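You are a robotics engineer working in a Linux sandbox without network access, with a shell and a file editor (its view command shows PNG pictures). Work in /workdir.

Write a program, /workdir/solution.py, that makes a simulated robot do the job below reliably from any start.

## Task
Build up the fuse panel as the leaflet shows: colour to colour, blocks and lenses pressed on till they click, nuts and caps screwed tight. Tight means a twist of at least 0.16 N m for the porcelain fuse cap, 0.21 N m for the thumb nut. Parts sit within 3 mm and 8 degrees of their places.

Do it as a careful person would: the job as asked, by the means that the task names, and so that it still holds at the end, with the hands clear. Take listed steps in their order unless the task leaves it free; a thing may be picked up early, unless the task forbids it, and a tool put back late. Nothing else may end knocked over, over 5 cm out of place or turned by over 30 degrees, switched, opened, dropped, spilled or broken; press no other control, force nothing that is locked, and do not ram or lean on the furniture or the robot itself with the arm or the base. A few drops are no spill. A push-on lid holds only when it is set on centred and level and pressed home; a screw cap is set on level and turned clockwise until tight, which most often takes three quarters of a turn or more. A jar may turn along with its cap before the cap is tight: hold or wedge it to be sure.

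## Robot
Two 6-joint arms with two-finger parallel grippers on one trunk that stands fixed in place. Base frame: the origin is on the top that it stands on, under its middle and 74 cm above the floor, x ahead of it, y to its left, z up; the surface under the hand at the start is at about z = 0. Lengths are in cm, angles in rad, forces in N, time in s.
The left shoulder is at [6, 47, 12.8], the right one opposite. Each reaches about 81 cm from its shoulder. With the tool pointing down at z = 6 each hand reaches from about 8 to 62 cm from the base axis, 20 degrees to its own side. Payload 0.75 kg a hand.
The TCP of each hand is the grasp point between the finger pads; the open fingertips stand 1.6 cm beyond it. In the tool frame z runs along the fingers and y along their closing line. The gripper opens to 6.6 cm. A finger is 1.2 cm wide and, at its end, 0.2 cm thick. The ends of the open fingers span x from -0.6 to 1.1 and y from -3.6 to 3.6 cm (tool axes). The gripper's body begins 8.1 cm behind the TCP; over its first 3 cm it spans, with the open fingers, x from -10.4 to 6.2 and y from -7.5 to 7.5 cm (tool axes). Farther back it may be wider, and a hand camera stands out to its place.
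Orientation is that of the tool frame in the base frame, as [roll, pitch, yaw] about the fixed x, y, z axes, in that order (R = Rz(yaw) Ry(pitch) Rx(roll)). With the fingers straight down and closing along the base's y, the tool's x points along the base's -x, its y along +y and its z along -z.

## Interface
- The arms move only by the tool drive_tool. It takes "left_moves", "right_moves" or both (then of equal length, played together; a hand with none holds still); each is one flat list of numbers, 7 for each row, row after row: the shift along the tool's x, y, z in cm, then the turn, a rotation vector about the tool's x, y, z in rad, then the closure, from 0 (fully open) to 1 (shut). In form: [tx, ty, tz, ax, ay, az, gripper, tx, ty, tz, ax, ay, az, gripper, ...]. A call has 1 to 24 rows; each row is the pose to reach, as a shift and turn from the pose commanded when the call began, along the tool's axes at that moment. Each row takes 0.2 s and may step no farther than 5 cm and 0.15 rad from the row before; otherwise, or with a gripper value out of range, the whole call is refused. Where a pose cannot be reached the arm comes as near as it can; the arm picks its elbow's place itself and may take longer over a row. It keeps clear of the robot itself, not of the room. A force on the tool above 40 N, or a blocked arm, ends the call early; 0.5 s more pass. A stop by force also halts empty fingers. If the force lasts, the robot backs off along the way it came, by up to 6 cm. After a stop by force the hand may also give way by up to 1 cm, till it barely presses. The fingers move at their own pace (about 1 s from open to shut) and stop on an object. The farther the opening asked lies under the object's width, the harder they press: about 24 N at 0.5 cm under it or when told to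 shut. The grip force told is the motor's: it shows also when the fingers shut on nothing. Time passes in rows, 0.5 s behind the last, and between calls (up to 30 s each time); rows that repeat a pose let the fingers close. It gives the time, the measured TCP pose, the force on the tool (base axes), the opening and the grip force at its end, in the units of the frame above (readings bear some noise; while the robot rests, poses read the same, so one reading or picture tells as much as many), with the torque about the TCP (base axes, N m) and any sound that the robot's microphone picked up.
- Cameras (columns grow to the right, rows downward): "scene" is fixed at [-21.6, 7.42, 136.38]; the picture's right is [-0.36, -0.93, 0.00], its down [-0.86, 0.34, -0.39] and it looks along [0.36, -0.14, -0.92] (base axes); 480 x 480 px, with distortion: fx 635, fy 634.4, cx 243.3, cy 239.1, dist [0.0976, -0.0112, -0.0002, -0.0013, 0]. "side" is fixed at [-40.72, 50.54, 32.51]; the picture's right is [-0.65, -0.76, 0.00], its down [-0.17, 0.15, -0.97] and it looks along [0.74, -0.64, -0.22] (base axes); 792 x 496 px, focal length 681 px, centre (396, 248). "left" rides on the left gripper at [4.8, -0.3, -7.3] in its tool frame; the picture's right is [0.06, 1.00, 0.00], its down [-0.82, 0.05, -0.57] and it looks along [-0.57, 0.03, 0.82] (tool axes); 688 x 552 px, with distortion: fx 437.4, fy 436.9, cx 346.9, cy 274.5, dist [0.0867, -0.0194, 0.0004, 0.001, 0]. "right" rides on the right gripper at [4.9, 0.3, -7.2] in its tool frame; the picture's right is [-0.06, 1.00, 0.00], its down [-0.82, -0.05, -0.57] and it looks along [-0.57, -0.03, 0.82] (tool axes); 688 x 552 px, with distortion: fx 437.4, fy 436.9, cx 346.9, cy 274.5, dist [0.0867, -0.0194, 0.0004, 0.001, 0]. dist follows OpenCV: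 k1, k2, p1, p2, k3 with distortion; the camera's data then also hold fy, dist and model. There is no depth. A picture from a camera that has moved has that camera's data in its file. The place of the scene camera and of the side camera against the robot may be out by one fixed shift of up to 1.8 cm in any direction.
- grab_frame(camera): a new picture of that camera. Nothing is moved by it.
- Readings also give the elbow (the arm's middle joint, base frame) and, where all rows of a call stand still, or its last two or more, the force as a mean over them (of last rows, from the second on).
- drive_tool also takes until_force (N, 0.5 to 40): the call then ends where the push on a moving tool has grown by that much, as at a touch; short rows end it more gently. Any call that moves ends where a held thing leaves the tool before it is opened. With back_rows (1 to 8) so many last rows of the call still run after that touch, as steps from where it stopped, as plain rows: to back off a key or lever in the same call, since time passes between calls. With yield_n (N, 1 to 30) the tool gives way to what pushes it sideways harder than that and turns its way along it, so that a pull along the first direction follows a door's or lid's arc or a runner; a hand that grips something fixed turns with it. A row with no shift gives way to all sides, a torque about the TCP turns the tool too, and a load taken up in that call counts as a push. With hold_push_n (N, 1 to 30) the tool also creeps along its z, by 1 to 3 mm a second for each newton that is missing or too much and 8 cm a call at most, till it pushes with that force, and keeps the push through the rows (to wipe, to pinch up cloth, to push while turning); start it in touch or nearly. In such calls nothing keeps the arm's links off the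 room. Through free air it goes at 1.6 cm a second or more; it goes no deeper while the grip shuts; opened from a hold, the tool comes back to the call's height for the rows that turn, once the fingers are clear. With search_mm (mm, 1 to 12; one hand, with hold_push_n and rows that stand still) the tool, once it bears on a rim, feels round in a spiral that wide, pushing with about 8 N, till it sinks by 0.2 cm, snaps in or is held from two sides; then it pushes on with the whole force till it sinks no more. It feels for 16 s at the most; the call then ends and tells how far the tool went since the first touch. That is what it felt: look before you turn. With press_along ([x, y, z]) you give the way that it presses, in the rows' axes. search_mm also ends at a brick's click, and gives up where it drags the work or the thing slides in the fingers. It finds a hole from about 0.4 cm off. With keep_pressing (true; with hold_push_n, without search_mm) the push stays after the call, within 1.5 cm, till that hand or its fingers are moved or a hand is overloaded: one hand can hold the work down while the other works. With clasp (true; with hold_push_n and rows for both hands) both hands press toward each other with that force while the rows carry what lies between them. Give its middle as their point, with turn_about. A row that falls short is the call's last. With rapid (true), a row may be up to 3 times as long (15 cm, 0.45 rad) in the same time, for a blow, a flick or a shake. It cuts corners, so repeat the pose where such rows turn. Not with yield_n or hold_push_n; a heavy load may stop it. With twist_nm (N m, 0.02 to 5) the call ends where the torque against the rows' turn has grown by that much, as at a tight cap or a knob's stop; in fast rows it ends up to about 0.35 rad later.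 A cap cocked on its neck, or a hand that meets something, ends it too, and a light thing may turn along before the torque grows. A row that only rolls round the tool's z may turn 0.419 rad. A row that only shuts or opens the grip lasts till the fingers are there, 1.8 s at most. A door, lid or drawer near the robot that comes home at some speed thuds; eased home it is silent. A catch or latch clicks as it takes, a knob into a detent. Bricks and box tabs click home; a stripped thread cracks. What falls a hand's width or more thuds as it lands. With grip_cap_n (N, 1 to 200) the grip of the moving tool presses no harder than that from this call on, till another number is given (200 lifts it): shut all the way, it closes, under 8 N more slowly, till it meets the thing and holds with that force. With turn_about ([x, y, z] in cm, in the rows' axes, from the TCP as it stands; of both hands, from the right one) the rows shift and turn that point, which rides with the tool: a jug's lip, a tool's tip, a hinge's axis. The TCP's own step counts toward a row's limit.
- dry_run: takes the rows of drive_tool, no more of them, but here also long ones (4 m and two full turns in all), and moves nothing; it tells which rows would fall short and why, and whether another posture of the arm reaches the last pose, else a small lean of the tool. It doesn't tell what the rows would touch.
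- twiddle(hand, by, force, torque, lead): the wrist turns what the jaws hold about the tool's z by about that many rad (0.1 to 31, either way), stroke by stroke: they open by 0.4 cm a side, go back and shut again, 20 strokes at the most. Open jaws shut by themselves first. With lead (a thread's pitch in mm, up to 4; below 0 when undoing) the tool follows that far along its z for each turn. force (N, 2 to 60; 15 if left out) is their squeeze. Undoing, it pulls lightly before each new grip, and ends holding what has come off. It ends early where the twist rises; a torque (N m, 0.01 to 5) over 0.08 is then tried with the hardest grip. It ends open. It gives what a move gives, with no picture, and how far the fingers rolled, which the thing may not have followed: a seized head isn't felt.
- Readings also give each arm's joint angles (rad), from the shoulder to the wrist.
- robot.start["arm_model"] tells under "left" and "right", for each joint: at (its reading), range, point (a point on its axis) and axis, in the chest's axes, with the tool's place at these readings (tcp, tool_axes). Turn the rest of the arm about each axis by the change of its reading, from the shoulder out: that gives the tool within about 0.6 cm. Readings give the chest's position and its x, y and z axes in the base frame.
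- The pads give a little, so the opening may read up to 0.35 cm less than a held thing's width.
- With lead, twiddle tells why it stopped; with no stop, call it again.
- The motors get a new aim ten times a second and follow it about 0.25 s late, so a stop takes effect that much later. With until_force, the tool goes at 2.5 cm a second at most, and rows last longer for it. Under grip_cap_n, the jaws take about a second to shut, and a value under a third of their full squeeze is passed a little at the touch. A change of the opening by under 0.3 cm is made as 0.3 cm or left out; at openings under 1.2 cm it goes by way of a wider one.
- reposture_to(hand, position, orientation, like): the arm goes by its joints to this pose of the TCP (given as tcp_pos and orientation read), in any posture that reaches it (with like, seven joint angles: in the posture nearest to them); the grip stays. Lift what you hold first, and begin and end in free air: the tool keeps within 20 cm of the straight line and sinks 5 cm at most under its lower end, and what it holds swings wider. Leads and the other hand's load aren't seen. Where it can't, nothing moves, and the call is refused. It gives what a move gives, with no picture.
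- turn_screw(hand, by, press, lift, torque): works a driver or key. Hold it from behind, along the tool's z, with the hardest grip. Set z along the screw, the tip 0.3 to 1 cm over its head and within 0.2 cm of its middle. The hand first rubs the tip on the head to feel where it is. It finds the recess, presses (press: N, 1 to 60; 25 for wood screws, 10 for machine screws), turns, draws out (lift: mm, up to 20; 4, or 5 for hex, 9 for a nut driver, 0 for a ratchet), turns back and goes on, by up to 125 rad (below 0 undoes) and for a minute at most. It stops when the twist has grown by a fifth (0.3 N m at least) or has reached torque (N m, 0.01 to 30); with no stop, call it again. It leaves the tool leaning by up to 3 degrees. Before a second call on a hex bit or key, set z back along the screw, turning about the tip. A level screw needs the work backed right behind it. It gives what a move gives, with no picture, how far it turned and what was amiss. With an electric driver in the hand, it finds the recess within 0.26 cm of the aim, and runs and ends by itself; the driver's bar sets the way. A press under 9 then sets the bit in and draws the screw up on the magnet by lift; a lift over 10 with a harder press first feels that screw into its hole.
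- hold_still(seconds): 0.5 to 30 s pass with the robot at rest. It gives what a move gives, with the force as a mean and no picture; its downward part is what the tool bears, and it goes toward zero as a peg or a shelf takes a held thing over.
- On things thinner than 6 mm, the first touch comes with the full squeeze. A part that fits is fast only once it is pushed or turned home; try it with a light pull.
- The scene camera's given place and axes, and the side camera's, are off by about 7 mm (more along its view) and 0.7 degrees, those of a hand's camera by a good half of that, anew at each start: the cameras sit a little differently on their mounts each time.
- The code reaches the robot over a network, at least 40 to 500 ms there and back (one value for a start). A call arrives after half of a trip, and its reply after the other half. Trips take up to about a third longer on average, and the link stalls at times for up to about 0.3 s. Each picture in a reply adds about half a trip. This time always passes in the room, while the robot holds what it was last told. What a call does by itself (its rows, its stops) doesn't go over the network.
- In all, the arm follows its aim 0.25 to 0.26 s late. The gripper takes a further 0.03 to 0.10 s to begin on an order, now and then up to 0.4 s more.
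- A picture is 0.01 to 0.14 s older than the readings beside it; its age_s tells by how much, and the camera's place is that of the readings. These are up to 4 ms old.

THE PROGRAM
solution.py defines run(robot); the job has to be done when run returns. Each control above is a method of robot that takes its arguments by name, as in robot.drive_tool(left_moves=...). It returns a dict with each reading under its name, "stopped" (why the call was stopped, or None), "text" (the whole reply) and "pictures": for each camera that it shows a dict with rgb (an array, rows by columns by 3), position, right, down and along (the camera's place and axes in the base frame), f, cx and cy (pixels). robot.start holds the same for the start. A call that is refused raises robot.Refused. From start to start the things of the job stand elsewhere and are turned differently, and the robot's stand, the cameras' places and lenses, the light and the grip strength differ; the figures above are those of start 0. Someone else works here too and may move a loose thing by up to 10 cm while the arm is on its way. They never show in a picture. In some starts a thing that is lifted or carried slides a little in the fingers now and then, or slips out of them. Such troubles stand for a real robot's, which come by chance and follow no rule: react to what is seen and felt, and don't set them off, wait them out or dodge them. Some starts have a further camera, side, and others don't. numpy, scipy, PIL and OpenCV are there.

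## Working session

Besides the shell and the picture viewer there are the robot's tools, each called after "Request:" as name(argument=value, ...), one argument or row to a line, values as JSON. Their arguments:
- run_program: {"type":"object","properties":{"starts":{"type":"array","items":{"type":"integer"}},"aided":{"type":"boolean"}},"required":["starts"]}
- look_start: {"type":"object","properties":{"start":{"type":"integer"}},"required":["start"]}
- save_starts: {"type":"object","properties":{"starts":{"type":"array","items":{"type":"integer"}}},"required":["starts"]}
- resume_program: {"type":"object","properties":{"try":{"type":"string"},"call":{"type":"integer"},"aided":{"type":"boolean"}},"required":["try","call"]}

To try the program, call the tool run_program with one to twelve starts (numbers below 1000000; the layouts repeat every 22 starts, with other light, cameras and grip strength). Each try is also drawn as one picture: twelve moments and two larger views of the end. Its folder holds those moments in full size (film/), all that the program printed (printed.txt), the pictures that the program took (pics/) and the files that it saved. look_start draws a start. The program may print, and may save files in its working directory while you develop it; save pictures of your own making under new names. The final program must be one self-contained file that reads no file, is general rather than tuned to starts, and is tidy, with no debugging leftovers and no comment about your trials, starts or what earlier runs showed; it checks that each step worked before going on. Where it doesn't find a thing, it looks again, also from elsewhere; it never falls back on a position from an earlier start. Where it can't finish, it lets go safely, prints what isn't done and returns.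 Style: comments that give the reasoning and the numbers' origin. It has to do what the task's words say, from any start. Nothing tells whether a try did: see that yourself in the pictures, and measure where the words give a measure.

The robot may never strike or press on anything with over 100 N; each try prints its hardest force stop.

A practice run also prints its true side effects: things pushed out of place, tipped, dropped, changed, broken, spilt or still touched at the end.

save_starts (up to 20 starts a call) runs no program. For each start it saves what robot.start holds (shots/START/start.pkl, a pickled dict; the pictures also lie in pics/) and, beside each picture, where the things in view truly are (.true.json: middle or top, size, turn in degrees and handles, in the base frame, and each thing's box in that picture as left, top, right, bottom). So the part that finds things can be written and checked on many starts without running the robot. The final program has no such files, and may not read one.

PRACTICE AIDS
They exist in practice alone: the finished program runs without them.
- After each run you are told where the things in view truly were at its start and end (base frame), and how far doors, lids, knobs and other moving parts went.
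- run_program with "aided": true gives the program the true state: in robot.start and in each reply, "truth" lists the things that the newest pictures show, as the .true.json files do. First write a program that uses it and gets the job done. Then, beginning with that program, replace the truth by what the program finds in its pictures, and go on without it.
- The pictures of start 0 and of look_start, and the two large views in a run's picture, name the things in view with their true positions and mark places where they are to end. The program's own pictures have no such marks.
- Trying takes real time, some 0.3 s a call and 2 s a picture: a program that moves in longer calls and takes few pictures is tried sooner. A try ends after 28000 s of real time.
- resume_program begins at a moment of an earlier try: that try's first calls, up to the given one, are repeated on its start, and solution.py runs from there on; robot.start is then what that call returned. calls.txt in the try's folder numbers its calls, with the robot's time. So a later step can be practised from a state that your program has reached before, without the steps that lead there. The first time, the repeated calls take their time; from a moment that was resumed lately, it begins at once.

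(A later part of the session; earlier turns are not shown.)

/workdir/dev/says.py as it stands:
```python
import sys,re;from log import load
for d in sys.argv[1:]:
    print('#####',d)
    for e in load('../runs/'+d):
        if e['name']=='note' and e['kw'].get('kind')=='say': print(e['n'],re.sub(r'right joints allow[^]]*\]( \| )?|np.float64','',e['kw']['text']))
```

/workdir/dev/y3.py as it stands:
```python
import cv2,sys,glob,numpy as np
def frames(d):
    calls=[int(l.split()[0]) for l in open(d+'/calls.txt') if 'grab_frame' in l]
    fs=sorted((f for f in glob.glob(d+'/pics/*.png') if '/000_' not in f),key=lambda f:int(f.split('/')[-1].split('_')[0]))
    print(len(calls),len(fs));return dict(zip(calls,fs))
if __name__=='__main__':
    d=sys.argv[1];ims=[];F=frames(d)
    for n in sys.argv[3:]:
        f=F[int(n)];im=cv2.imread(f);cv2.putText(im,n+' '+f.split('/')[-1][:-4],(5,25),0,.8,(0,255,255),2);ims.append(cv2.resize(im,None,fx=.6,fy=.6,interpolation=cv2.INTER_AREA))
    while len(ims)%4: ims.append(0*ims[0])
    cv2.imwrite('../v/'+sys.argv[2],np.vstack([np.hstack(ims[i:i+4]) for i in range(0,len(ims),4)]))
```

```bash
cd /workdir; cat src/s3_*; cat dev/exp9.py
```

```text
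# ------------------------------------------------------------------ vision
# Things are located by drawing their model into the picture and moving it
# until its outlines lie on colour edges.

# Typical colours, once a picture is balanced so that the table reads as listed.
COLOURS = dict(table=(150, 150, 112), board=(86, 61, 46), white=(200, 185, 154),
               brass=(160, 115, 45), red=(170, 48, 38), green=(68, 130, 62), blue=(58, 82, 135),
               orange=(215, 100, 12), black=(30, 24, 19), bulb=(182, 167, 131),
               steel=(140, 126, 100), grey=(155, 145, 128), glare=(245, 240, 195), any=(0, 0, 0))
# Upright walls get about half the light of the faces on top.
COLOURS.update({'dark ' + name: tuple(.55 * np.array(COLOURS[name]))
                for name in ('red', 'green', 'blue', 'brass', 'grey')})
COLOURS.update({'dark white': (160, 147, 120), 'polished': (110, 76, 28)})
COLOUR_INDEX = {name: i for i, name in enumerate(COLOURS)}
ANY, GLARE = COLOUR_INDEX['any'], COLOUR_INDEX['glare']


def hues(rgb):
    """Greenness and warmth: colour ratios that do not change with the brightness."""
    r, g, b = np.moveaxis(np.log(rgb + np.float32(4)), -1, 0)
    return g - (r + b) / 2, (r - b) / 2


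def white_balance(views):
    """Gains that give the table, the one pale green surface in these views, its listed colour."""
    rgb = np.concatenate([view.rgb[::6, ::6][~view.hidden[::6, ::6]] for view in views])
    green, warm = hues(rgb)
    table = (green > .07) & (green < .2) & (abs(warm - .11) < .17) & (rgb[:, 1] > 50)
    return (COLOURS['table'] / np.median(rgb[table], axis=0)).astype(np.float32)


def classify(rgb):
    """Name each pixel of a balanced picture by the index of a colour."""
    green, warm = hues(rgb)         # both are 0.14 for the table
    red = warm - green              # log of R / G
    bright = rgb[..., 1]
    rules = (('black', rgb.max(-1) < 38),
             ('blue', warm < -.08),
             ('green', (red < -.14) & (green > .22)),
             ('orange', (red > .55) & (green > .03) & (warm > .75)),
             ('red', (red > .55) & (green < -.13)),
             ('brass', (warm > .36) & (green > .17)),
             ('glare', (bright > 225) & (warm > .17)),
             ('table', (abs(green - .15) < .055) & (abs(warm - .14) < .13)),
             ('white', (abs(green - .04) < .06) & (abs(warm - .11) < .17) & (bright > 70)))
    return np.select([rule for _, rule in rules], [COLOUR_INDEX[name] for name, _ in rules],
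                     ANY).astype(np.uint8)


def tint(rgb):
    """Two hue coordinates and a brightness, scaled so that 1 is a clear difference."""
    total = rgb.sum(-1, keepdims=True) + 30
    return np.concatenate([(rgb[..., :1] - rgb[..., 1:2]) / total * 10,
                           (rgb[..., 2:] - rgb[..., 1:2]) / total * 10, np.log(total) * 1.2], -1)


TINTS = tint(np.array(list(COLOURS.values()), np.float32))
# Polished brass mirrors the room: its hue tells much, its brightness little.
TINT_WEIGHTS = np.array([(1, 1, .15 if name == 'polished' else 1) for name in COLOURS], np.float32)


@lru_cache(maxsize=2)
def straightening(size, f, fy, cx, cy, distortion):
    lens = np.array([[f, 0, cx], [0, fy, cy], [0, 0, 1]])
    ideal = np.array([[f, 0, cx], [0, f, cy], [0, 0, 1]])
    return cv2.initUndistortRectifyMap(lens, np.array(distortion), None, ideal, size, cv2.CV_32FC1)


def camera_pose(picture):
    return pose(np.array([picture[k] for k in ('right', 'down', 'along')]).T, picture['position'])


class View:
    """A hand camera's picture, freed of distortion, with the arm's readings at the time."""

    def __init__(self, arm, picture):
        self.arm, self.read, self.joints, self.width = arm, arm.read, arm.joints, arm.width
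        self.f, self.centre = picture['f'], np.array([picture['cx'], picture['cy']])
        self.size = picture['rgb'].shape[1::-1]
        maps = straightening(self.size, self.f, picture.get('fy', self.f), *self.centre,
                             tuple(picture.get('dist', np.zeros(5))))
        rgb = cv2.remap(picture['rgb'], *maps, cv2.INTER_CUBIC, borderMode=cv2.BORDER_REPLICATE)
        self.rgb = cv2.GaussianBlur(rgb, (0, 0), .7)
        self.rim = ~self.inside(np.stack(maps, -1), 1)
        self.refresh()

    def refresh(self):
        """Work out the camera's place and what the fingers hide from the arm's calibration."""
        self.tool = self.arm.corrected(self.read, self.joints)
        self.camera = self.tool @ self.arm.mount
        self.gain, self.known_classes = self.arm.gain, None
        hidden = self.rim.astype(np.uint8)
        for hull in finger_screens(self.width):
            uv = self.pixels(apply(inv(self.arm.mount), hull))
            cv2.fillConvexPoly(hidden, cv2.convexHull(np.round(uv).astype(np.int32)), 1)
        margin = 7 if self.arm.calibrated else 41
        self.hidden = cv2.dilate(hidden, np.ones((margin, margin), np.uint8)) > 0

    @property
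    def classes(self):
        if self.known_classes is None:
            self.known_classes = classify(self.rgb * self.gain)
        return self.known_classes

    def shows(self, *colours):
        return np.isin(self.classes, [COLOUR_INDEX[name] for name in colours]) & ~self.hidden

    def window(self, point, radius):
        """The part of the view round a point in the room, which is quicker to work on."""
        seen = apply(inv(self.camera), point)
        half = radius * self.f * norm(seen) / max(seen[2], 1) ** 2 + 12
        uv = self.pixels(seen)
        u0, v0 = np.clip(uv - half, 0, np.array(self.size) - 12).astype(int)
        u1, v1 = np.clip(uv + half, [u0 + 12, v0 + 12], self.size).astype(int)
        part = copy(self)
        part.centre, part.size = self.centre - [u0, v0], (u1 - u0, v1 - v0)
        part.rgb, part.rim, part.hidden, part.known_classes = (
            None if picture is None else picture[v0:v1, u0:u1]
            for picture in (self.rgb, self.rim, self.hidden, self.known_classes))
        return part

    def pixels(self, in_camera):
        return in_camera[..., :2] / np.maximum(in_camera[..., 2:], .5) * self.f + self.centre

    def project(self, points):
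        return self.pixels(apply(inv(self.camera), points))

    def inside(self, uv, margin=0):
        return ((uv >= margin) & (uv <= np.array(self.size) - 1 - margin)).all(-1)

    def sees(self, points):
        uv = self.project(np.atleast_2d(points))
        ok = self.inside(uv)
        u, v = np.round(uv[ok]).astype(int).T
        ok[ok] = ~self.hidden[v, u]
        return ok

    def ground(self, uv, z):
        """Where the rays through the pixels uv meet the height z."""
        uv = np.asarray(uv, float)
        rays = np.concatenate([(uv - self.centre) / self.f, np.ones_like(uv[..., :1])], -1)
        rays = rays @ self.camera[:3, :3].T
        eye = self.camera[:3, 3]
        return eye + rays * (z - eye[2]) / np.minimum(rays[..., 2:], -1e-3)

    def sample(self, uv):
        uv = uv.astype(np.float32)
        return self.gain * cv2.remap(self.rgb, uv[..., 0], uv[..., 1], cv2.INTER_LINEAR,
                                     borderMode=cv2.BORDER_REPLICATE)


def in_front(points, to_camera):
    """The points of a convex shape that is cut off 1 cm in front of the camera."""
    depth = apply(to_camera, points)[:, 2] - 1
    front = depth > 0
    share = depth[front, None] / (depth[front, None] - depth[~front])
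    cuts = points[front, None] + share[..., None] * (points[~front] - points[front, None])
    return np.r_[points[front], cuts.reshape(-1, 3)]


def paint(view, model, to_camera):
    """Draw the shapes back to front: the picture of their indices, and their silhouettes."""
    eye = inv(to_camera)[:3, 3]

    def nearness(i):
        points = model[i].points
        low, high = points.min(0), points.max(0)
        return (model[i].layer, -round(norm((low + high)[:2] / 2 - eye[:2]), 2),
                -max(low[2] - eye[2], eye[2] - high[2], 0), i)

    labels = np.full(view.size[::-1], -1, np.int16)
    silhouettes = []
    for i in sorted(range(len(model)), key=nearness):
        shape = model[i]
        if shape.facing is not None and (eye - shape.points[0]) @ shape.facing <= 0:
            continue
        corners = in_front(shape.points, to_camera)
        points = apply(to_camera, corners)
        uv = view.pixels(points)
        if not len(uv) or (uv.max(0) < 0).any() or (uv.min(0) > view.size).any():
            continue
        hull = cv2.convexHull(uv.astype(np.float32), returnPoints=False)[:, 0]
        cv2.fillConvexPoly(labels, np.round(uv[hull] * 16).astype(np.int32), i, shift=4)
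        hull = np.r_[hull, hull[0]]
        silhouettes.append((i, corners[hull], uv[hull], points[hull, 2]))
    return labels, silhouettes


# Sample points on a model's visible outlines, with the colours expected on both sides.
Outline = namedtuple('Outline', 'points uv normals inner outer glossy')


def outline(view, model, to_camera, behind='table', spacing=6., hidden=None):
    labels, silhouettes = paint(view, model, to_camera)
    if not silhouettes:
        return None
    rank = np.full(len(model) + 1, -1)
    points, normals, shape = [], [], []
    for order, (i, corners, uv, depth) in enumerate(silhouettes):
        rank[i] = order
        edges = np.diff(uv, axis=0)
        lengths = np.hypot(*edges.T) + 1e-9
        ends = np.r_[0, np.cumsum(lengths)]
        along = np.arange(spacing / 2, ends[-1], spacing)
        k = np.searchsorted(ends, along) - 1
        part = (along - ends[k]) / lengths[k]
        part = (part * depth[k] / (part * depth[k] + (1 - part) * depth[k + 1]))[:, None]
        points.append(corners[k] * (1 - part) + corners[k + 1] * part)
        normals.append(edges[k, ::-1] * [1, -1] / lengths[k, None])
        shape.append(np.full(len(k), i))
    points, normals, shape = map(np.concatenate, (points, normals, shape))
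    uv = view.pixels(apply(to_camera, points))
    ok = view.inside(uv, 4) & (points[:, 2] > np.array([s.foot for s in model])[shape])
    points, normals, shape, uv = points[ok], normals[ok], shape[ok], uv[ok]

    def beside(picture, distance):
        u, v = np.round(uv + distance * normals).astype(int).T
        return picture[v, u]

    colour = np.array([COLOUR_INDEX[s.colour] for s in model] + [COLOUR_INDEX[behind]])
    beyond = beside(labels, 2.5)
    inner, outer = colour[shape], colour[beyond]
    ok = (beside(labels, -2) == shape) & (rank[beyond] < rank[shape])
    ok &= (inner != outer) & (inner != ANY) & ~beside(view.hidden if hidden is None else hidden, 0)
    if ok.sum() < 10:
        return None
    glossy = np.array([s.glossy for s in model] + [False])[[shape, beyond],]
    return Outline(points[ok], uv[ok], normals[ok], inner[ok], outer[ok], glossy[:, ok])


def edge_scores(view, line, reach):
    """For each sample, how well each place along its normal looks like the expected edge."""
    steps = np.arange(-reach - 3, reach + 4)
    places = line.uv[:, None] + steps[:, None] * line.normals[:, None]
    aside = 1.2 * line.normals[:, None, ::-1] * [1, -1]
    profile = (view.sample(places + aside) + view.sample(places - aside)) / 2
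    tints = tint(profile)
    inner, outer = (tints[:, :-6] + tints[:, 1:-5]) / 2, (tints[:, 6:] + tints[:, 5:-1]) / 2
    slope = norm(profile[:, 2:] - profile[:, :-2], axis=2)
    before, here, after = slope[:, 1:-3], slope[:, 2:-2], slope[:, 3:-1]
    summit = np.clip((before - after) / (2 * np.minimum(before - 2 * here + after, -1e-3)), -.5, .5)
    unknown = (line.outer == ANY)[:, None]

    def likeness(inner_colour, outer_colour):
        want_inner, want_outer = TINTS[inner_colour][:, None], TINTS[outer_colour][:, None]
        weight = (TINT_WEIGHTS[inner_colour] * TINT_WEIGHTS[outer_colour])[:, None]
        miss_inner = (weight * (inner - want_inner) ** 2).sum(2)
        miss_outer = np.where(unknown, .5, (weight * (outer - want_outer) ** 2).sum(2))
        change = np.where(unknown[..., None], outer - inner, weight * (want_outer - want_inner))
        contrast = ((outer - inner) * change).sum(2) / ((change ** 2).sum(2) + 1e-2)
        return np.clip(2 * contrast, 0, 1) / (1 + miss_inner / 1.5) / (1 + miss_outer / 1.5)

    score = likeness(line.inner, line.outer)
    if line.glossy.any():
        glaring = np.where(line.glossy, GLARE, [line.inner, line.outer])
        score = np.maximum(score, .6 * likeness(*glaring))
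    return score * here / (here + 8) * ((here >= before) & (here > after)), steps[3:-3] + summit


def sensitivity(view, camera, T, line):
    """Each sample's place along its normal (px), and its change per step of the pose T."""
    levers = line.points @ T[:3, :3].T
    seen = apply(inv(camera), levers + T[:3, 3])
    depth = seen[:, 2:]
    pull = np.c_[line.normals, -(line.normals * seen[:, :2]).sum(1, keepdims=True) / depth]
    pull = (pull * view.f / depth) @ camera[:3, :3].T
    return (view.pixels(seen) * line.normals).sum(1), np.c_[pull, np.cross(levers, pull)]


# quality: the share of the outline that lies on a fitting edge, 0.75 to 0.9 at best.
# information: the inverse covariance of the pose that the edges alone give.
Fit = namedtuple('Fit', 'pose quality count information')


def fit(view, model, guess, spread, reaches=(24, 10, 4), camera=None, start=None, **drawing):
    """Fit a model's pose to the picture, drawn toward the guess as its spread says."""
    camera = view.camera if camera is None else camera
    prior = np.diag(1 / np.square(spread))
    T = guess if start is None else start
    for reach in reaches:
        line = outline(view, model, inv(camera) @ T, **drawing)
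        if line is None:
            return Fit(T, 0., 0, np.zeros((6, 6)))
        score, offset = edge_scores(view, line, reach)
        best = np.argsort(-score, 1)[:, :3]
        score = np.take_along_axis(score, best, 1)
        edges = (line.uv * line.normals).sum(1)[:, None] + np.take_along_axis(offset, best, 1)
        # Each sample weighs its three best edges; the tolerance narrows as the model settles.
        for tolerance in np.geomspace(reach / 2, max(reach / 10, .7), 7):
            places, J = sensitivity(view, camera, T, line)
            miss = edges - places[:, None]
            weights = score * np.exp(-miss ** 2 / (2 * tolerance ** 2))
            weights /= weights.sum(1, keepdims=True) + .08
            information = J.T @ (J * weights.sum(1, keepdims=True)) / (2 * tolerance) ** 2
            gradient = J.T @ (weights * miss).sum(1) / (2 * tolerance) ** 2
            T = nudged(T, np.linalg.solve(information + prior,
                                          gradient + prior @ difference(guess, T)))
    return Fit(T, weights.sum(1).mean(), len(weights), information)


def scan(view, model, guess, span, camera=None, **drawing):
    """The best pose on a grid of +-span (three of its six are not 0), as a start for fit."""
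    camera = view.camera if camera is None else camera
    line = outline(view, model, inv(camera) @ guess, spacing=10, **drawing)
    if line is None:
        return guess
    J = sensitivity(view, camera, guess, line)[1].astype(np.float32)
    counts = np.minimum(span * np.sqrt((J ** 2).mean(0)) / 2, 14).astype(int)
    ticks = [np.linspace(-s, s, 2 * n + 1) if n else [0] for s, n in zip(span, counts)]
    steps = np.stack(np.meshgrid(*ticks), -1).reshape(-1, 6).astype(np.float32)
    reach = 80
    score = edge_scores(view, line, reach)[0].astype(np.float32)
    score = cv2.blur(cv2.dilate(score, np.ones((1, 5), np.uint8)), (5, 1))
    score[:, [0, -1]] = 0
    total = sum(row[np.clip(steps @ pull + reach + .5, 0, 2 * reach).astype(int)]
                for row, pull in zip(score, J))
    return nudged(guess, steps[total.argmax()])


PLAIN = ('white', 'brass', 'red', 'green', 'blue', 'orange')


def agreement(view, model, T):
    """How well the model's coloured areas match the picture (0 to 1), and the share in sight."""
    labels = paint(view, model, inv(view.camera) @ T)[0]
    names = [s.colour.removeprefix('dark ') for s in model]
    wanted = np.array([COLOUR_INDEX[n] if n in PLAIN else ANY for n in names] + [ANY])
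    # Walls, and flat faces that stand on edge, take on the table's colour, so they count for less.
    on_edge = [s.facing is not None and abs(T[2, :3] @ s.facing) < .5 for s in model]
    weight = np.array([(.1 if edge else .3 if s.colour != n else 1.) * (n in PLAIN)
                       for s, n, edge in zip(model, names, on_edge)] + [0.], np.float32)[labels]
    body, seen = labels >= 0, ~view.hidden
    if not (body & seen).any():
        return 0., 0.
    classes = view.classes
    hits = np.where(classes == wanted[labels], 1., .6 * (classes == GLARE))
    distance = cv2.distanceTransform((~body).astype(np.uint8), cv2.DIST_L2, 3)
    near = (distance > 1.5) & (distance < .7 * view.f / norm(T[:3, 3] - view.camera[:3, 3]))
    spill = np.isin(classes[near & seen], wanted[wanted != ANY]).sum()
    points = np.concatenate([s.points for s in model])[::5]
    return ((hits * weight)[seen].sum() / (weight[seen].sum() + spill + 1),
            view.sees(apply(T, points)).mean())
import traceback,re,os,glob,functools
np.set_printoptions(precision=2,suppress=True,linewidth=200)
B=None
def say(*a): B.robot.note(kind='say',text=' '.join(str(x) for x in a))
def extra(r): return ' | '.join(l for l in r['text'].split('\n') if 'out of reach' in l or not re.match(r'(clock|left|right|chest|stops so far)',l)).replace('(right hand): the ','').replace('stopped in row','STOP').replace('force on the tool changed by as much as was asked','force').split('; the commanded')[0]
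def state(a):
    s=''
    if B.load is not None and B.load.grip.arm is a:
        p=inv(B.scene.panel)@a.tool@B.load.held.pose;s='part %s tilt %.1f'%(p[:3,3],np.degrees(np.arccos(min(p[2,2],1))))
    elif B.scene.panel is not None:
        p=inv(B.scene.panel)@a.tool;s='tips %s tilt %.1f'%(apply(p,TIP*Z),np.degrees(np.arccos(min(-p[2,2],1))))
    return '%s q6 %.3f F %s tw %.3f w %.2f/%.0f %s'%(s,a.joints[5],a.reply[a.hand+'_force'],a.twist,a.width,a.reply[a.hand+'_finger_force'],extra(a.reply))
def hook(cls,name,after=None,before=None):
    f=getattr(cls,name)
    @functools.wraps(f)
    def g(s,*a,**k):
        if before: before(s,*a,**k)
        r=f(s,*a,**k)
        if after: after(s,r,*a,**k)
        return r
    setattr(cls,name,g)
VERB=[False]
for nm in ('slide','settle','press','set_opening'):
    hook(Arm,nm,lambda s,r,*a,nm=nm,**k:VERB[0] and say('  ',nm,*[('%.2f'%x) for x in a if np.isscalar(x)],k or '',state(s)))
hook(Builder,'turn_hand',lambda s,r,start,roll,speed,**k:k.get('twist_nm') and say('   stroke',state(s.arm)[:150],truth(JOB[0].kind,np.array(JOB[0].place))[0]))
JOB=[None];TW=[]
hook(Builder,'screw',None,lambda s,job,again:(JOB.__setitem__(0,job),verb(False)))
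hook(Builder,'regrip',lambda s,r,*a:say('   hold',state(s.arm)))
hook(Builder,'fasten',lambda s,r,job,again=False:say(' fasten',job.kind,again,'->',r))
hook(Builder,'take_again',None,lambda s,job,part:(say(' take_again',job.kind),verb(True)))
hook(Builder,'salvage',lambda s,r,job:verb(False),lambda s,job:(say(' salvage',job.kind),verb(True)))
hook(Builder,'find_stray',lambda s,r,job:say(' stray',r and (str(r),apply(inv(s.scene.panel),r.waist),r.pose[:3,2],'%.2f'%r.score),'truth',truth(JOB[0].kind,np.zeros(2),16)))
hook(Handler,'empty_hands',lambda s,r:say(' empty_hands'))
hook(Builder,'build',None,lambda s,job:JOB.__setitem__(0,job))
hook(Arm,'drive',lambda s,r,*a,**k:TW.append('%.2f'%s.twist+('!'+s.reply['heard'] if s.reply.get('heard') else '')))
hook(Builder,'tighten',lambda s,r,job,m:say('   tighten',r>m,'%.2f'%r,*TW,state(s.arm)),lambda s,job,m:TW.clear())
def verb(v): VERB[0]=v
hook(Builder,'install',lambda s,r,job:verb(False),lambda s,job:(dump(s,'install',job),verb(True)))
pd=lambda p:p and dict(p.__dict__)
hook(Handler,'inspect',lambda s,r,arm,part:say(' inspect',arm.hand,part,part.waist,'%.2f'%part.score,'->',r and (r.waist-part.waist,'%.2f up %.1f top %.1f'%(r.score,r.pose[2,2],r.top))),lambda s,arm,part:s.robot.note(kind='inspect',part=pd(part)))
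hook(Handler,'choose',lambda s,r,k,c:say(' choose',r[0],'cost %.1f'%r[1].cost,r[1].grip.arm.hand,'tilt %.0f'%np.degrees(np.arccos(-r[1].grip.tool[2,2])),r[1].target and r[1].target.waist))
hook(Handler,'search',None,lambda s,k,c,p:say(' search',k,c,p[0]))
OLD={}
def refit0(s,view,behind='table'): OLD['h']=s.load.held;s.robot.note(kind='refit',held=pd(s.load.held),behind=behind,panel=s.scene.panel)
hook(Handler,'refit',lambda s,r,*a:say(' refit',r.pose[:3,3],difference(r.pose,OLD['h'].pose)[[0,2,4]]*[10,10,57],'%.2f w %.2f'%(r.score,s.load.grip.arm.width)),refit0)
hook(Builder,'take_aim',lambda s,r:say(' aim',difference(s.scene.panel,OLD['p'])*[10,10,10,57,57,57],'%.2f %d'%(OLD['f'].quality,OLD['f'].count)),lambda s:OLD.update(p=level(s.scene.panel)))
_fit=fit
def fit(*a,**k): OLD['f']=_fit(*a,**k);return OLD['f']
def truth(kind,xy,far=3.2):
    T=B.arm.reply.get('truth') or [];tr=[t for t in T if t['name']=='fuse panel']
    if tr:
        TP=pose(rot_z(np.radians(tr[0]['yaw'])),[*tr[0]['centre'][:2],0])
        return [(apply(inv(TP),t['centre'])[:2]-xy,t['tilt'],t['foot_top_z']) for t in T if kind in t['name'] and norm(apply(inv(TP),t['centre'])[:2]-xy)<far],tr[0]['centre'][:2],tr[0]['yaw']
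    return ('',)
_sip=seen_in_place
def seen_in_place(view,panel,job):
    r=_sip(view,panel,job)
    B.robot.note(kind='seated',job=tuple(job),panel=panel,built=[pd(p) for p in B.scene.built])
    say(' seated',job.kind,r.pose[:3,3]-[*job.place,SEATS[job.kind].home],'tilt %.1f q %.2f'%(np.degrees(np.arccos(min(r.pose[2,2],1))),r.score),sits_well(job,r),'truth',truth(job.kind,np.array(job.place)))
    return r
def trouble(s):
    if sys.exc_info()[1] is None and OLD.get('t'): say('TROUBLE',OLD.pop('t'));verb(False)
import sys
_ti=Trouble.__init__
def ti(s,m): _ti(s,m);B and (say('TROUBLE',m,[f.name for f in traceback.extract_stack()[-7:-1] if f.name!='g']),print('trouble:',m[:60]),verb(False))
Trouble.__init__=ti
def dump(b,label,job=None):
    st=dump_state(b,label);st['job']=job and JOBS.index(job);st['label']=label
    st['load']=b.load and (pd(b.load.part),(b.load.grip.arm.hand,*b.load.grip[1:]),pd(b.load.held))
    os.makedirs('/workdir/states',exist_ok=True);r=max((a.reply for a in b.arms.values()),key=lambda r:r['clock'])
    pickle.dump(st,open('/workdir/states/%.1f_%.2f_%.2f.pkl'%(r['clock'],*r['right_tcp_pos'][:2]),'wb'))
    say('@@',label,job and job[:2],'call',b.robot.n,'t',r['clock'])
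def resume(robot):
    r=robot.start;key=np.array([r['clock'],*r['right_tcp_pos'][:2]])
    f=min(glob.glob('/workdir/states/*.pkl'),key=lambda f:norm(np.array(os.path.basename(f)[:-4].split('_'),float)-key));st=pickle.load(open(f,'rb'))
    r['pictures']={h:dict(right=X,down=Y,along=Z,position=Z) for h in('left','right')}
    b=Builder(robot);load_state(b,st);print('resumed',os.path.basename(f),key)
    for a in b.arms.values(): a.take(r)
    if st['load']: p,g,h=st['load'];b.load=Load(mkpart(p),Grip(b.arms[g[0]],*g[1:]),mkpart(h))
    return b,st
def run(robot):
    global B
    robot=Logged(robot);first=0
    try:
        if robot.start['clock']>0:
            B,st=resume(robot);first=st['job'];B.robot.note(kind='state',label='resumed',state=st)
            if st['label']=='install':
                JOB[0]=JOBS[first]
                try: B.install(JOBS[first]);B.find_seated(JOBS[first]);first+=1
                except Trouble: pass
        else:
            B=Builder(robot);B.survey()
            say('survey',[(len(a.sightings),round(a.fingers.quality,2)) for a in B.arms.values()],B.scene.panel[:3,3],' '.join('%s %.2f,'%(p,p.score) for p in B.scene.loose))
        for job in JOBS[first:][:globals().get('COUNT',99)]:
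            dump(B,'job',job)
            try: B.build(job)
            except MISHAPS as e:
                print('FAILED',job,e);say('FAILED',job)
                break
        globals().get('AFTER',lambda:0)()
        B.stand_down();print('clock',B.arm.reply['clock'],'calls',robot.n)
    except Exception: print(traceback.format_exc()[-900:])

hook(Arm,'drive',lambda s,r,*a,**k:'out of reach' in s.reply['text'] and say('  GUARD',s.hand,s.read[:3,3],s.joints,re.search(r'out of reach.*?(\(.*\))',s.reply['text'])[1]))
hook(Handler,'pick',lambda s,r,part,grip:say(' picked',part,r))
hook(Builder,'take_out',lambda s,r,job,part:(say(' taken out',truth(job.kind,np.zeros(2),60)),verb(False)),lambda s,job,part:(say(' take_out',job.kind,truth(job.kind,np.array(job.place))),verb(True)))
hook(Builder,'set_aside',None,lambda s,t:say(' set_aside',t.waist))
hook(Handler,'put_down',None,lambda s,t:VERB[0] and say(' put_down; panel',[(x['centre'],x.get('tilt'),x['yaw']) for x in (B.arm.reply.get('truth') or []) if x['name']=='fuse panel']))
```

```bash
cd /workdir/dev; python3 says.py 027_start7 2>&1 | awk '/DROP cover/{f=1} f' | cut -c1-220 | head -90; echo ======; python3 says.py 027_start12 2>&1 | awk '/DROP cover/{f=1} f' | cut -c1-220 | head -70
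```

```text
1793 DROP cover grey above from [-0.31  0.52  8.16] w 0.00 []
1793 @@ dropped ('cover', 'grey') call 1793 t 3495.2
1793 TROUBLE staged ['_run_code', '<module>', 'run', 'build', 'once']
1794  search cover grey [22.75 -9.65]
1807  empty_hands
1819 TROUBLE the panel is nowhere to be seen ['<module>', 'run', 'build', 'find_panel']
1819  empty_hands
1831 TROUBLE the panel is nowhere to be seen ['<module>', 'run', 'build', 'find_panel']
1831  empty_hands
1843 TROUBLE the panel is nowhere to be seen ['<module>', 'run', 'build', 'find_panel']
1843  empty_hands
1855 TROUBLE the panel is nowhere to be seen ['<module>', 'run', 'build', 'find_panel']
1855  empty_hands
1867 TROUBLE the panel is nowhere to be seen ['<module>', 'run', 'build', 'find_panel']
1867  empty_hands
1879 TROUBLE the panel is nowhere to be seen ['<module>', 'run', 'build', 'find_panel']
1879 FAILED Job(kind='cover', colour='grey', place=(0.0, 0.0)) []
1879  empty_hands
1879 @@ job ('nut', 'brass') call 1879 t 3684.2
1879  choose brass nut cost 0.0 right tilt 0 None
1881  inspect right brass nut [ 21.31 -35.4    0.85] 0.97 -> (array([-0.04, -0.07,  0.01]), '0.94 up 1.0 top 0.0')
1886 TROUBLE a part slipped out of the right hand ['slide', 'follow', 'drive']
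1887  search nut brass [ 21.44 -35.31]
1890  empty_hands
1902 TROUBLE the panel is nowhere to be seen ['<module>', 'run', 'build', 'find_panel']
1902  empty_hands
1914 TROUBLE the panel is nowhere to be seen ['<module>', 'run', 'build', 'find_panel']
1914  empty_hands
1926 TROUBLE the panel is nowhere to be seen ['<module>', 'run', 'build', 'find_panel']
1926  empty_hands
1938 TROUBLE the panel is nowhere to be seen ['<module>', 'run', 'build', 'find_panel']
1938  empty_hands
1950 TROUBLE the panel is nowhere to be seen ['<module>', 'run', 'build', 'find_panel']
1950  empty_hands
1962 TROUBLE the panel is nowhere to be seen ['<module>', 'run', 'build', 'find_panel']
1962 FAILED Job(kind='nut', colour='brass', place=(-10.8, -4.2)) []
1962  empty_hands
1962 @@ job ('nut', 'brass') call 1962 t 3878.0
1962  choose brass nut cost 0.0 right tilt 0 None
1964  inspect right brass nut [ 20.92 -35.39   0.85] 0.98 -> (array([ 0.01, -0.01,  0.01]), '0.97 up 1.0 top 0.0')
1970  refit [0.32 0.01 1.98] [-0.32 -0.15 -0.06] 0.67 w 2.79
1970  picked brass nut True
1975 DROP nut brass table from [24.58 -3.42  7.92] w 0.00 []
1975 @@ dropped ('nut', 'brass') call 1975 t 3897.3
1975 TROUBLE staged ['_run_code', '<module>', 'run', 'build', 'once']
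1976  search nut brass [ 20.88 -35.41]
1990  empty_hands
2002 TROUBLE the panel is nowhere to be seen ['<module>', 'run', 'build', 'find_panel']
2002  empty_hands
2014 TROUBLE the panel is nowhere to be seen ['<module>', 'run', 'build', 'find_panel']
2014  empty_hands
2026 TROUBLE the panel is nowhere to be seen ['<module>', 'run', 'build', 'find_panel']
2026  empty_hands
2038 TROUBLE the panel is nowhere to be seen ['<module>', 'run', 'build', 'find_panel']
2038  empty_hands
2050 TROUBLE the panel is nowhere to be seen ['<module>', 'run', 'build', 'find_panel']
2050  empty_hands
2062 TROUBLE the panel is nowhere to be seen ['<module>', 'run', 'build', 'find_panel']
2062 FAILED Job(kind='nut', colour='brass', place=(10.8, -4.2)) []
2062  empty_hands
2062 @@ job ('lens', 'orange') call 2062 t 4098.3
2062  choose orange lens cost 0.0 right tilt 0 None
2064  inspect right orange lens [ 34.71 -35.73   1.  ] 0.81 -> (array([-0.03, -0.06,  0.01]), '0.89 up 1.0 top 0.0')
2072  refit [0.4  0.01 2.17] [-0.06 -0.31  0.85] 0.75 w 1.96
2072  picked orange lens True
2074  refit [0.4  0.01 2.21] [-0.03  0.39  1.06] 0.68 w 1.96
2074 TROUBLE the panel is not where it was ['run', 'build', 'staged', 'take_aim']
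2077  refit [0.39 0.01 2.22] [-0.05  0.11  0.1 ] 0.77 w 1.96
2082  inspect right orange lens [ 34.5 -35.7   1. ] 0.89 -> (array([-0.03,  0.01,  0.02]), '0.90 up 1.0 top 0.0')
2082  empty_hands
2095 TROUBLE the panel is nowhere to be seen ['<module>', 'run', 'build', 'find_panel']
2095  empty_hands
2107 TROUBLE the panel is nowhere to be seen ['<module>', 'run', 'build', 'find_panel']
2107  empty_hands
2119 TROUBLE the panel is nowhere to be seen ['<module>', 'run', 'build', 'find_panel']
2119  empty_hands
2131 TROUBLE the panel is nowhere to be seen ['<module>', 'run', 'build', 'find_panel']
2131  empty_hands
2143 TROUBLE the panel is nowhere to be seen ['<module>', 'run', 'build', 'find_panel']
2143  empty_hands
2155 TROUBLE the panel is nowhere to be seen ['<module>', 'run', 'build', 'find_panel']
2155 FAILED Job(kind='lens', colour='orange', place=(-6.5, -4.2)) []
2155  empty_hands
2155 @@ job ('lens', 'orange') call 2155 t 4305.2
2155  choose orange lens cost 0.0 right tilt 0 None
2157  inspect right orange lens [ 51.02 -40.27   1.  ] 0.78 -> (array([-0.06, -0.08,  0.01]), '0.87 up 1.0 top 0.0')
2166  refit [0.39 0.01 2.05] [ 0.32 -1.    1.16] 0.76 w 2.00
2166  picked orange lens True
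2168  refit [0.39 0.01 2.05] [ 0.07 -0.01  1.11] 0.63 w 1.94
2168 TROUBLE the panel is not where it was ['run', 'build', 'staged', 'take_aim']
======
1987 DROP cover grey above from [0.34 0.07 7.38] w 0.00 [(array([0.6, 0.3, 6.1]), 11)]
1987 @@ dropped ('cover', 'grey') call 1987 t 4413.6
1987 TROUBLE staged ['_run_code', '<module>', 'run', 'build', 'once']
1988  search cover grey [ 21.81 -28.4 ]
2003  empty_hands
2015 TROUBLE the panel is nowhere to be seen ['<module>', 'run', 'build', 'find_panel']
2015  empty_hands
2027 TROUBLE the panel is nowhere to be seen ['<module>', 'run', 'build', 'find_panel']
2027  empty_hands
2039 TROUBLE the panel is nowhere to be seen ['<module>', 'run', 'build', 'find_panel']
2039  empty_hands
2051 TROUBLE the panel is nowhere to be seen ['<module>', 'run', 'build', 'find_panel']
2051  empty_hands
2063 TROUBLE the panel is nowhere to be seen ['<module>', 'run', 'build', 'find_panel']
2063  empty_hands
2075 TROUBLE the panel is nowhere to be seen ['<module>', 'run', 'build', 'find_panel']
2075 FAILED Job(kind='cover', colour='grey', place=(0.0, 0.0)) [(array([0.6, 0.3, 6.1]), 11)]
2075  empty_hands
2075 @@ job ('nut', 'brass') call 2075 t 4649.9
2075  choose brass nut cost 0.0 right tilt 0 None
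2077  inspect right brass nut [ 37.53 -40.01   0.86] 0.94 -> (array([ 0.  , -0.02, -0.01]), '0.98 up 1.0 top 0.0')
2083  refit [ 0.4  -0.01  2.06] [ 0.27  0.18 -0.15] 0.72 w 2.82
2083  picked brass nut True
2088 DROP nut brass table from [ 14.38 -14.36   8.67] w 0.00 [(array([ 33.1, -16.8,   0.8]), 180), (array([  3.3, -16. ,   0.7]), 0)]
2088 @@ dropped ('nut', 'brass') call 2088 t 4674.1
2088 TROUBLE staged ['_run_code', '<module>', 'run', 'build', 'once']
2089  search nut brass [ 37.59 -40.19]
2096  empty_hands
2108 TROUBLE the panel is nowhere to be seen ['<module>', 'run', 'build', 'find_panel']
2108  empty_hands
2120 TROUBLE the panel is nowhere to be seen ['<module>', 'run', 'build', 'find_panel']
2120  empty_hands
2132 TROUBLE the panel is nowhere to be seen ['<module>', 'run', 'build', 'find_panel']
2132  empty_hands
2144 TROUBLE the panel is nowhere to be seen ['<module>', 'run', 'build', 'find_panel']
2144  empty_hands
2156 TROUBLE the panel is nowhere to be seen ['<module>', 'run', 'build', 'find_panel']
2156  empty_hands
2168 TROUBLE the panel is nowhere to be seen ['<module>', 'run', 'build', 'find_panel']
2168 FAILED Job(kind='nut', colour='brass', place=(-10.8, -4.2)) [(array([ 33.1, -16.8,   0.8]), 180), (array([  3.3, -16. ,   0.7]), 0)]
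2168  empty_hands
2168 @@ job ('nut', 'brass') call 2168 t 4889.4
2168  choose brass nut cost 0.0 right tilt 0 None
2170  inspect right brass nut [ 26.31 -43.07   0.85] 0.98 -> (array([ 0.01, -0.03,  0.01]), '0.98 up 1.0 top 0.0')
2175  refit [ 0.19 -0.01  1.9 ] [-0.84 -0.21  0.57] 0.74 w 2.69
2175  picked brass nut True
2178  refit [ 0.19 -0.01  1.9 ] [-0.02  0.03 -0.11] 0.70 w 2.69
2178 TROUBLE the panel is not where it was ['run', 'build', 'staged', 'take_aim']
2182  refit [ 0.19 -0.01  1.9 ] [-0.01 -0.02 -0.02] 0.76 w 2.69
2187  inspect right brass nut [ 26.26 -43.18   0.85] 0.98 -> (array([0.02, 0.04, 0.01]), '0.98 up 1.0 top 0.0')
2187  empty_hands
2200 TROUBLE the panel is nowhere to be seen ['<module>', 'run', 'build', 'find_panel']
2200  empty_hands
2212 TROUBLE the panel is nowhere to be seen ['<module>', 'run', 'build', 'find_panel']
2212  empty_hands
2224 TROUBLE the panel is nowhere to be seen ['<module>', 'run', 'build', 'find_panel']
2224  empty_hands
2236 TROUBLE the panel is nowhere to be seen ['<module>', 'run', 'build', 'find_panel']
2236  empty_hands
2248 TROUBLE the panel is nowhere to be seen ['<module>', 'run', 'build', 'find_panel']
2248  empty_hands
2260 TROUBLE the panel is nowhere to be seen ['<module>', 'run', 'build', 'find_panel']
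2260 FAILED Job(kind='nut', colour='brass', place=(10.8, -4.2)) [(array([ 33.1, -16.8,   0.8]), 180), (array([  3.2, -16.1,   0.7]), 0)]
2260  empty_hands
2260 @@ job ('lens', 'orange') call 2260 t 5132.2
2260  choose orange lens cost 0.0 right tilt 0 None
2262  inspect right orange lens [ 22.69 -11.71   1.  ] 0.87 -> (array([ 0.05, -0.03,  0.01]), '0.88 up 1.0 top 0.0')
2268  refit [ 0.32 -0.01  2.26] [0.38 0.04 0.86] 0.72 w 1.95
2268  picked orange lens True
2274 DROP lens orange over from [-5.67 -4.05  9.8 ] w 0.00 [(array([-5.2, -2.4,  7.1]), 100), (array([30. , -4.8,  1.1]), 0), (array([ -2. , -17.2,   1. ]), 0)]
```

```bash
cd /workdir; cat src/s4_*; cat dev/rp.py dev/state.py dev/says.py
```

```text
# -------------------------------------------------------------------- arms

# Friction holds each joint until the command leads it by about this much (rad).
DEAD_BAND = np.array([.005, .007, .0075, .002, .002, .0055])
FULL_WIDTH = 6.6
SHOULDERS = {'left': np.array([6., 47., 12.8]), 'right': np.array([6., -47., 12.8])}


def read_pose(reply, hand):
    roll, pitch, yaw = reply[hand + '_orientation']
    return pose(rot_z(yaw) @ rot_y(pitch) @ rot_x(roll), reply[hand + '_tcp_pos'])


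class Arm:
    """One arm, addressed by true poses: it allows for the readings' errors and for friction."""

    def __init__(self, robot, hand):
        self.robot, self.hand = robot, hand
        self.shoulder = SHOULDERS[hand]
        self.signs = np.array([-1, 1, 1, -1, 1, -1]) if hand == 'left' else np.ones(6)
        self.take(robot.start)
        self.given_mount = inv(self.read) @ camera_pose(robot.start['pictures'][hand])
        self.mount = self.given_mount
        self.offset, self.flex = np.zeros(6), np.zeros(6)
        self.gain = np.ones(3, np.float32)
        self.fingers, self.sightings, self.calibrated = None, [], False
        self.play = np.zeros(6)         # how far the command leads each joint
        self.opening = FULL_WIDTH       # the opening last asked for
        self.heard = ''                 # the sounds since this was last emptied

    def take(self, reply):
        self.reply = reply
        self.read = read_pose(reply, self.hand)
        self.joints = np.delete(reply[self.hand + '_joint angles'], 2) * self.signs
        self.width = reply[self.hand + '_width']

    def error(self, q):
        """By how much the true joint angles exceed the readings."""
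        return self.offset + self.flex * weight_torque(self.shoulder, q)

    def corrected(self, read, joints):
        return (read @ inv(forward(self.shoulder, joints))
                @ forward(self.shoulder, joints + self.error(joints)))

    @property
    def tool(self):
        return self.corrected(self.read, self.joints)

    @property
    def posture(self):
        q = inverse(self.shoulder, self.tool)
        return self.joints + self.error(self.joints) if q is None else q

    def leeway(self, q):
        """How far each joint is from the nearer end of its range."""
        return np.minimum(q - self.offset - JOINT_LOW, JOINT_HIGH - q + self.offset)

    def solve(self, T):
        """The true joint angles for a tool pose, or None if it is out of range."""
        q = inverse(self.shoulder, T)
        return q if q is not None and self.leeway(q).min() > 0 else None

    def look(self):
        picture = self.robot.grab_frame(camera=self.hand)['pictures'][self.hand]
        return View(self, picture)

    def drive(self, steps, **options):
        """One call through poses in the tool's frame; False if a stop asked for ends it."""
        rows = [[*step[:3, 3], *rotvec(step[:3, :3]), 1 - self.opening / FULL_WIDTH]
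                for step in steps]
        try:
            self.take(self.robot.drive_tool(**{self.hand + '_moves': np.ravel(rows).tolist()},
                                            **options))
        except self.robot.Refused as refusal:
            raise Trouble(f'a move of the {self.hand} arm was refused: {refusal}') from None
        self.heard += self.reply.get('heard') or ''
        stopped = self.reply['stopped']
        if stopped or 'hold_push_n' in options:
            self.play = np.zeros(6)
        if stopped and 'left the tool' in stopped:
            raise Slipped(f'a part slipped out of the {self.hand} hand')
        if stopped and not options.keys() & {'until_force', 'twist_nm', 'search_mm'}:
            raise Trouble(f'the {self.hand} arm was stopped: {stopped}')
        return not stopped

    def strides(self, path):
        """Each step of a joint path in rows: a row may go 5 cm and turn 0.15 rad."""
        poses = [forward(self.shoulder, q) for q in path]
        steps = np.array([difference(b, a) for a, b in zip(poses, poses[1:])])
        return np.maximum(norm(steps[:, :3], axis=1) / 4.8, norm(steps[:, 3:], axis=1) / .144)

    def follow(self, path, speed=.85, **options):
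        """Go through true joint angles at a share of the top speed, easing in and out."""
        here, play = self.posture, self.play
        path = np.array([here, *path])
        distance = np.r_[0, np.cumsum(self.strides(path) + 1e-6)]
        count = int(distance[-1] / speed + min(1.5, 4 * distance[-1])) + 1
        ramp = np.minimum(np.minimum(np.arange(count) + 1, np.arange(count, 0, -1) * .8), 2)
        marks = np.cumsum(ramp) / ramp.sum() * distance[-1]
        stations = np.array([np.interp(marks, distance, joint) for joint in path.T]).T
        commands = [here - self.error(here) + play]
        turning_point = here
        for q in stations:
            # The command leads each joint by its dead band, the way it has to go.
            moving = abs(q - turning_point) > .0006
            play = np.where(moving, DEAD_BAND * np.sign(q - turning_point), play)
            turning_point = np.where(moving, q, turning_point)
            command = q - self.error(q) + play
            pieces = int(self.strides([commands[-1], command])[0]) + 1
            commands += list(np.linspace(commands[-1], command, pieces + 1)[1:])
        # A joint that is left at the edge of its dead band creeps on, so the lead is taken back.
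        commands += [commands[-1], commands[-1] - .8 * play]
        poses = [forward(self.shoulder, q) for q in commands]
        while len(poses) > 1:
            # About 20 rows a call keep its whole turn under half a revolution.
            count = 20 if len(poses) > 23 else len(poses) - 1
            if not self.drive([inv(poses[0]) @ T for T in poses[1:count + 1]], **options):
                return False
            poses = poses[count:]
        # After a short move, what a joint fell short by still lies in its play.
        small = abs(path - here).max(0) < .03
        self.play = np.clip(.2 * play + small * (path[-1] - self.posture), -DEAD_BAND, DEAD_BAND)
        return True

    def line(self, start, end):
        """Joint angles along the straight line between two poses, or None if out of range."""
        step = difference(end, start)
        count = int(max(norm(step[:3]), 15 * norm(step[3:]))) + 1
        path = [self.solve(nudged(start, step * (i + 1) / count)) for i in range(count)]
        return None if any(q is None for q in path) else path

    def slide(self, T, speed=.5, **options):
        path = self.line(self.tool, T)
        if path is None:
            raise Trouble(f'the {self.hand} arm cannot reach that far')
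        return self.follow(path, speed, **options)

    def settle(self, T, point=np.zeros(3), tolerance=.03, tries=5):
        """Bring a point that rides on the tool to where the tool pose T puts it.

        The big joints stick and slip by a millimetre or so; the last of the
        sideways error is taken out with the wrist, which tilts the tool by 0.3
        degrees for each millimetre.
        """
        for _ in range(tries):
            tool = self.tool
            miss = np.r_[apply(T, point) - apply(tool, point), difference(T, tool)[3:]]
            if norm(miss[:3]) > .25 or norm(miss[3:]) > .03:
                self.slide(T)
            elif norm(miss[:2]) > tolerance or abs(miss[5]) > tolerance / 5:
                q = self.posture
                J = jacobian(self.shoulder, q, apply(tool, point))[[0, 1, 5], 3:]
                self.follow([q + np.r_[0, 0, 0, np.linalg.solve(J, miss[[0, 1, 5]])]])
            else:
                break

    def set_opening(self, opening, **options):
        self.opening = float(np.clip(opening, 0, FULL_WIDTH))
        self.drive([np.eye(4)], **options)

    def press(self, force, seconds=1., aside=np.zeros(3), **options):
        """Push straight down with a force, and shift the command sideways meanwhile."""
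        R = self.tool[:3, :3]
        return self.drive([shift(*aside @ R)] * round(seconds * 5), hold_push_n=force,
                          press_along=(-R[2]).tolist(), **options)

    @property
    def twist(self):
        """The torque (N m) that the wrist exerts, clockwise from above."""
        return -self.read[:3, 2] @ self.reply[self.hand + '_torque']

    def find_fingers(self, views):
        """Where the open fingers truly are, in the tool's frame that the given mount implies."""
        view = copy(views[0])
        view.rgb = np.mean([v.rgb for v in views], axis=0).astype(np.uint8)     # blurs all else
        model = finger_shapes(view.width)
        drawing = dict(camera=self.given_mount, behind='any', hidden=view.rim)
        fits = []
        for corner in product((-.6, 0, .6), repeat=3):      # edges within a finger can mislead
            start = scan(view, model, shift(*corner), np.array([.6, .6, .6, 0, 0, 0]), **drawing)
            fits.append(fit(view, model, np.eye(4), [.5] * 3 + [.006] * 3, (16, 10, 6, 4, 3),
                            start=start, spacing=4, **drawing))
        return max(fits, key=lambda found: found.quality)

    def note_panel(self, view, found):
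        """Keep a sighting of the panel for the calibration."""
        # The arm's own scatter, 0.3 mm and 0.1 degrees at the hand, as it shows at the panel.
        lever = np.eye(6)
        lever[:3, 3:] = np.cross(np.eye(3), found.pose[:3, 3] - view.tool[:3, 3]).T
        scatter = lever @ np.diag(np.square([.03] * 3 + [.002] * 3)) @ lever.T
        self.sightings.append((view.read, view.joints, view.camera, found.pose,
                               whitening(found.information, scatter)))

    def misses(self, x, panel):
        """Adopt the calibration x; how far the fingers and the panel then are from their pictures.

        x holds the joints' offsets, their flex per N m and the mount's error,
        in units of their usual spread.
        """
        self.offset = x[:6] * [.02, .02, .02, .05, .05, .05]
        self.flex = [0, 0, .0008, -.0055, -.006, 0] + x[6:12] * [0, .0005, .001, .002, .002, 0]
        self.mount = nudged(self.given_mount, x[12:] * [.4, .4, .4, .01, .01, .01])
        weight = whitening(self.fingers.information, np.diag(np.square([.015] * 3 + [.002] * 3)))
        rows = [weight @ difference(self.given_mount @ inv(self.mount), self.fingers.pose)]
        for read, joints, assumed, seen, weight in self.sightings:
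            camera = self.corrected(read, joints) @ self.mount
            rows.append(weight @ difference(assumed @ inv(camera) @ panel, seen))
        return np.concatenate(rows)


def whitening(information, scatter):
    covariance = np.linalg.inv(information + 1e-3 * np.eye(6)) + scatter
    return np.linalg.cholesky(np.linalg.inv(covariance)).T


def calibrate(arms, guess):
    """Calibrate the arms so that all their sightings show one panel, flat on the table."""
    def panel(x):
        return nudged(guess, x[:6] * [3, 3, .02, .001, .001, .2])

    def misses(x):
        own = x[6:].reshape(-1, 18)
        return np.concatenate([x] + [arm.misses(y, panel(x)) for arm, y in zip(arms, own)])

    x = least_squares(misses, np.zeros(6 + 18 * len(arms)), loss='soft_l1', f_scale=2,
                      max_nfev=15).x
    misses(x)
    for arm in arms:
        arm.calibrated = True
    return panel(x)
from data import *
import pickle,zlib
exec(open('state.py').read())
class Lazy:
    def __init__(s,arm,e,reply,note): s.arm,s.e,s.reply,s.note,s.n=arm,e,reply,note,e['n']
    def view(s):
        s.arm.take(s.reply);c=dict(s.e['r']['pictures'][s.arm.hand]);c['rgb']=rgb(c);v=View(s.arm,c);v.n=s.n;v.note=s.note;v.truth=s.e['r'].get('truth');return v
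def rerun(d,base=None):
    L=load('../runs/'+d);b=Handler(Fake(L));V=[];note={};reply=L[0]['r']
    states=[e['kw']['state'] for e in (load('../runs/'+base) if base else L) if e['name']=='note' and e['kw'].get('kind')=='state']
    if states: load_state(b,states[0])
    for e in L[1:]:
        if 'left_width' in e['r']: reply=e['r']
        if e['name']=='note' and e['kw'].get('kind')!='say': note=e['kw']
        if e['name']=='grab_frame': V.append(Lazy(b.arms[e['kw']['camera']],e,reply,note));note={}
    return L,b,V,states
def held_overlay(v,held,half=2.6,out=260,**kw):
    return overlay(v,in_air(held.model),v.tool@held.pose,apply(v.tool@held.pose,[0,0,KINDS[held.kind].height/2]),half,out,**kw)
def recal(b,d):
    c,P=pickle.load(open(f'/tmp/cal_{d}.pkl','rb'))
    for h,a in b.arms.items(): a.offset,a.flex,a.mount=c[h]
    b.scene.panel=P
def noted(d,kind,base=None):
    """(view, note) for notes that follow their picture"""
    L,b,V,S=rerun(d,base);byn={lz.n:lz for lz in V};last=None
    for e in L:
        if e['name']=='grab_frame': last=byn[e['n']]
        if e['name']=='note' and e['kw'].get('kind')==kind: yield last,e['kw'],b
def dump_state(b,label):
    d={k:v for k,v in b.__dict__.items() if k not in('robot','arms','scene','arm','load')}
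    part=lambda p:dict(p.__dict__)
    st=dict(arms={h:{k:(tuple(v) if k=='fingers' and v is not None else v) for k,v in a.__dict__.items() if k not in('robot','reply')} for h,a in b.arms.items()},
        panel=b.scene.panel,built=[part(p) for p in b.scene.built],loose=[part(p) for p in b.scene.loose],votes=__import__('zlib').compress(b.scene.votes.tobytes(),1),
        own={k:v for k,v in d.items() if isinstance(v,(int,float,str,np.ndarray))})
    b.robot.note(kind='state',label=label,state=st);return st
def mkpart(p): return Part(**{('top' if k=='screws' else k):v for k,v in p.items()})
def load_state(b,st):
    for h,a in b.arms.items():
        a.__dict__.update(st['arms'][h]);a.fingers=a.fingers and Fit(*a.fingers)
    b.scene.panel=st['panel'];b.scene.built=[mkpart(p) for p in st['built']];b.scene.loose=[mkpart(p) for p in st['loose']]
    b.scene.votes=np.frombuffer(__import__('zlib').decompress(st['votes']),np.int16).reshape(4,*GRID).copy();b.__dict__.update(st['own'])
import sys,re;from log import load
for d in sys.argv[1:]:
    print('#####',d)
    for e in load('../runs/'+d):
        if e['name']=='note' and e['kw'].get('kind')=='say': print(e['n'],re.sub(r'right joints allow[^]]*\]( \| )?|np.float64','',e['kw']['text']))
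```

```bash
cd /workdir/dev; for r in 027_start7:1793 027_start12:1987; do d=${r%%:*}; n=${r##*:}; grep grab_frame ../runs/$d/calls.txt | awk -v n=$n '$1>n && $1<n+45{printf "%s ", $1}'; echo; done
```

```text
1797 1799 1801 1803 1805 1807 1809 1811 1813 1816 1819 1821 1823 1825 1828 1831 1833 1835 1837 
1992 1994 1996 1998 2000 2003 2005 2007 2009 2012 2015 2017 2019 2021 2024 2027 2029 2031 
```

```bash
cd /workdir/dev; python3 y3.py ../runs/027_start7 a.png 1797 1799 1809 1811 1813 1816 1819 1803;python3 y3.py ../runs/027_start12 b.png 1992 1994 2005 2007 2009 2012 2015 1998; python3 -c "
import cv2,numpy as np
cv2.imwrite('../v/a.png',np.vstack([cv2.imread('../v/a.png'),cv2.imread('../v/b.png')]))"
```

```text
908 908
1016 1016
```

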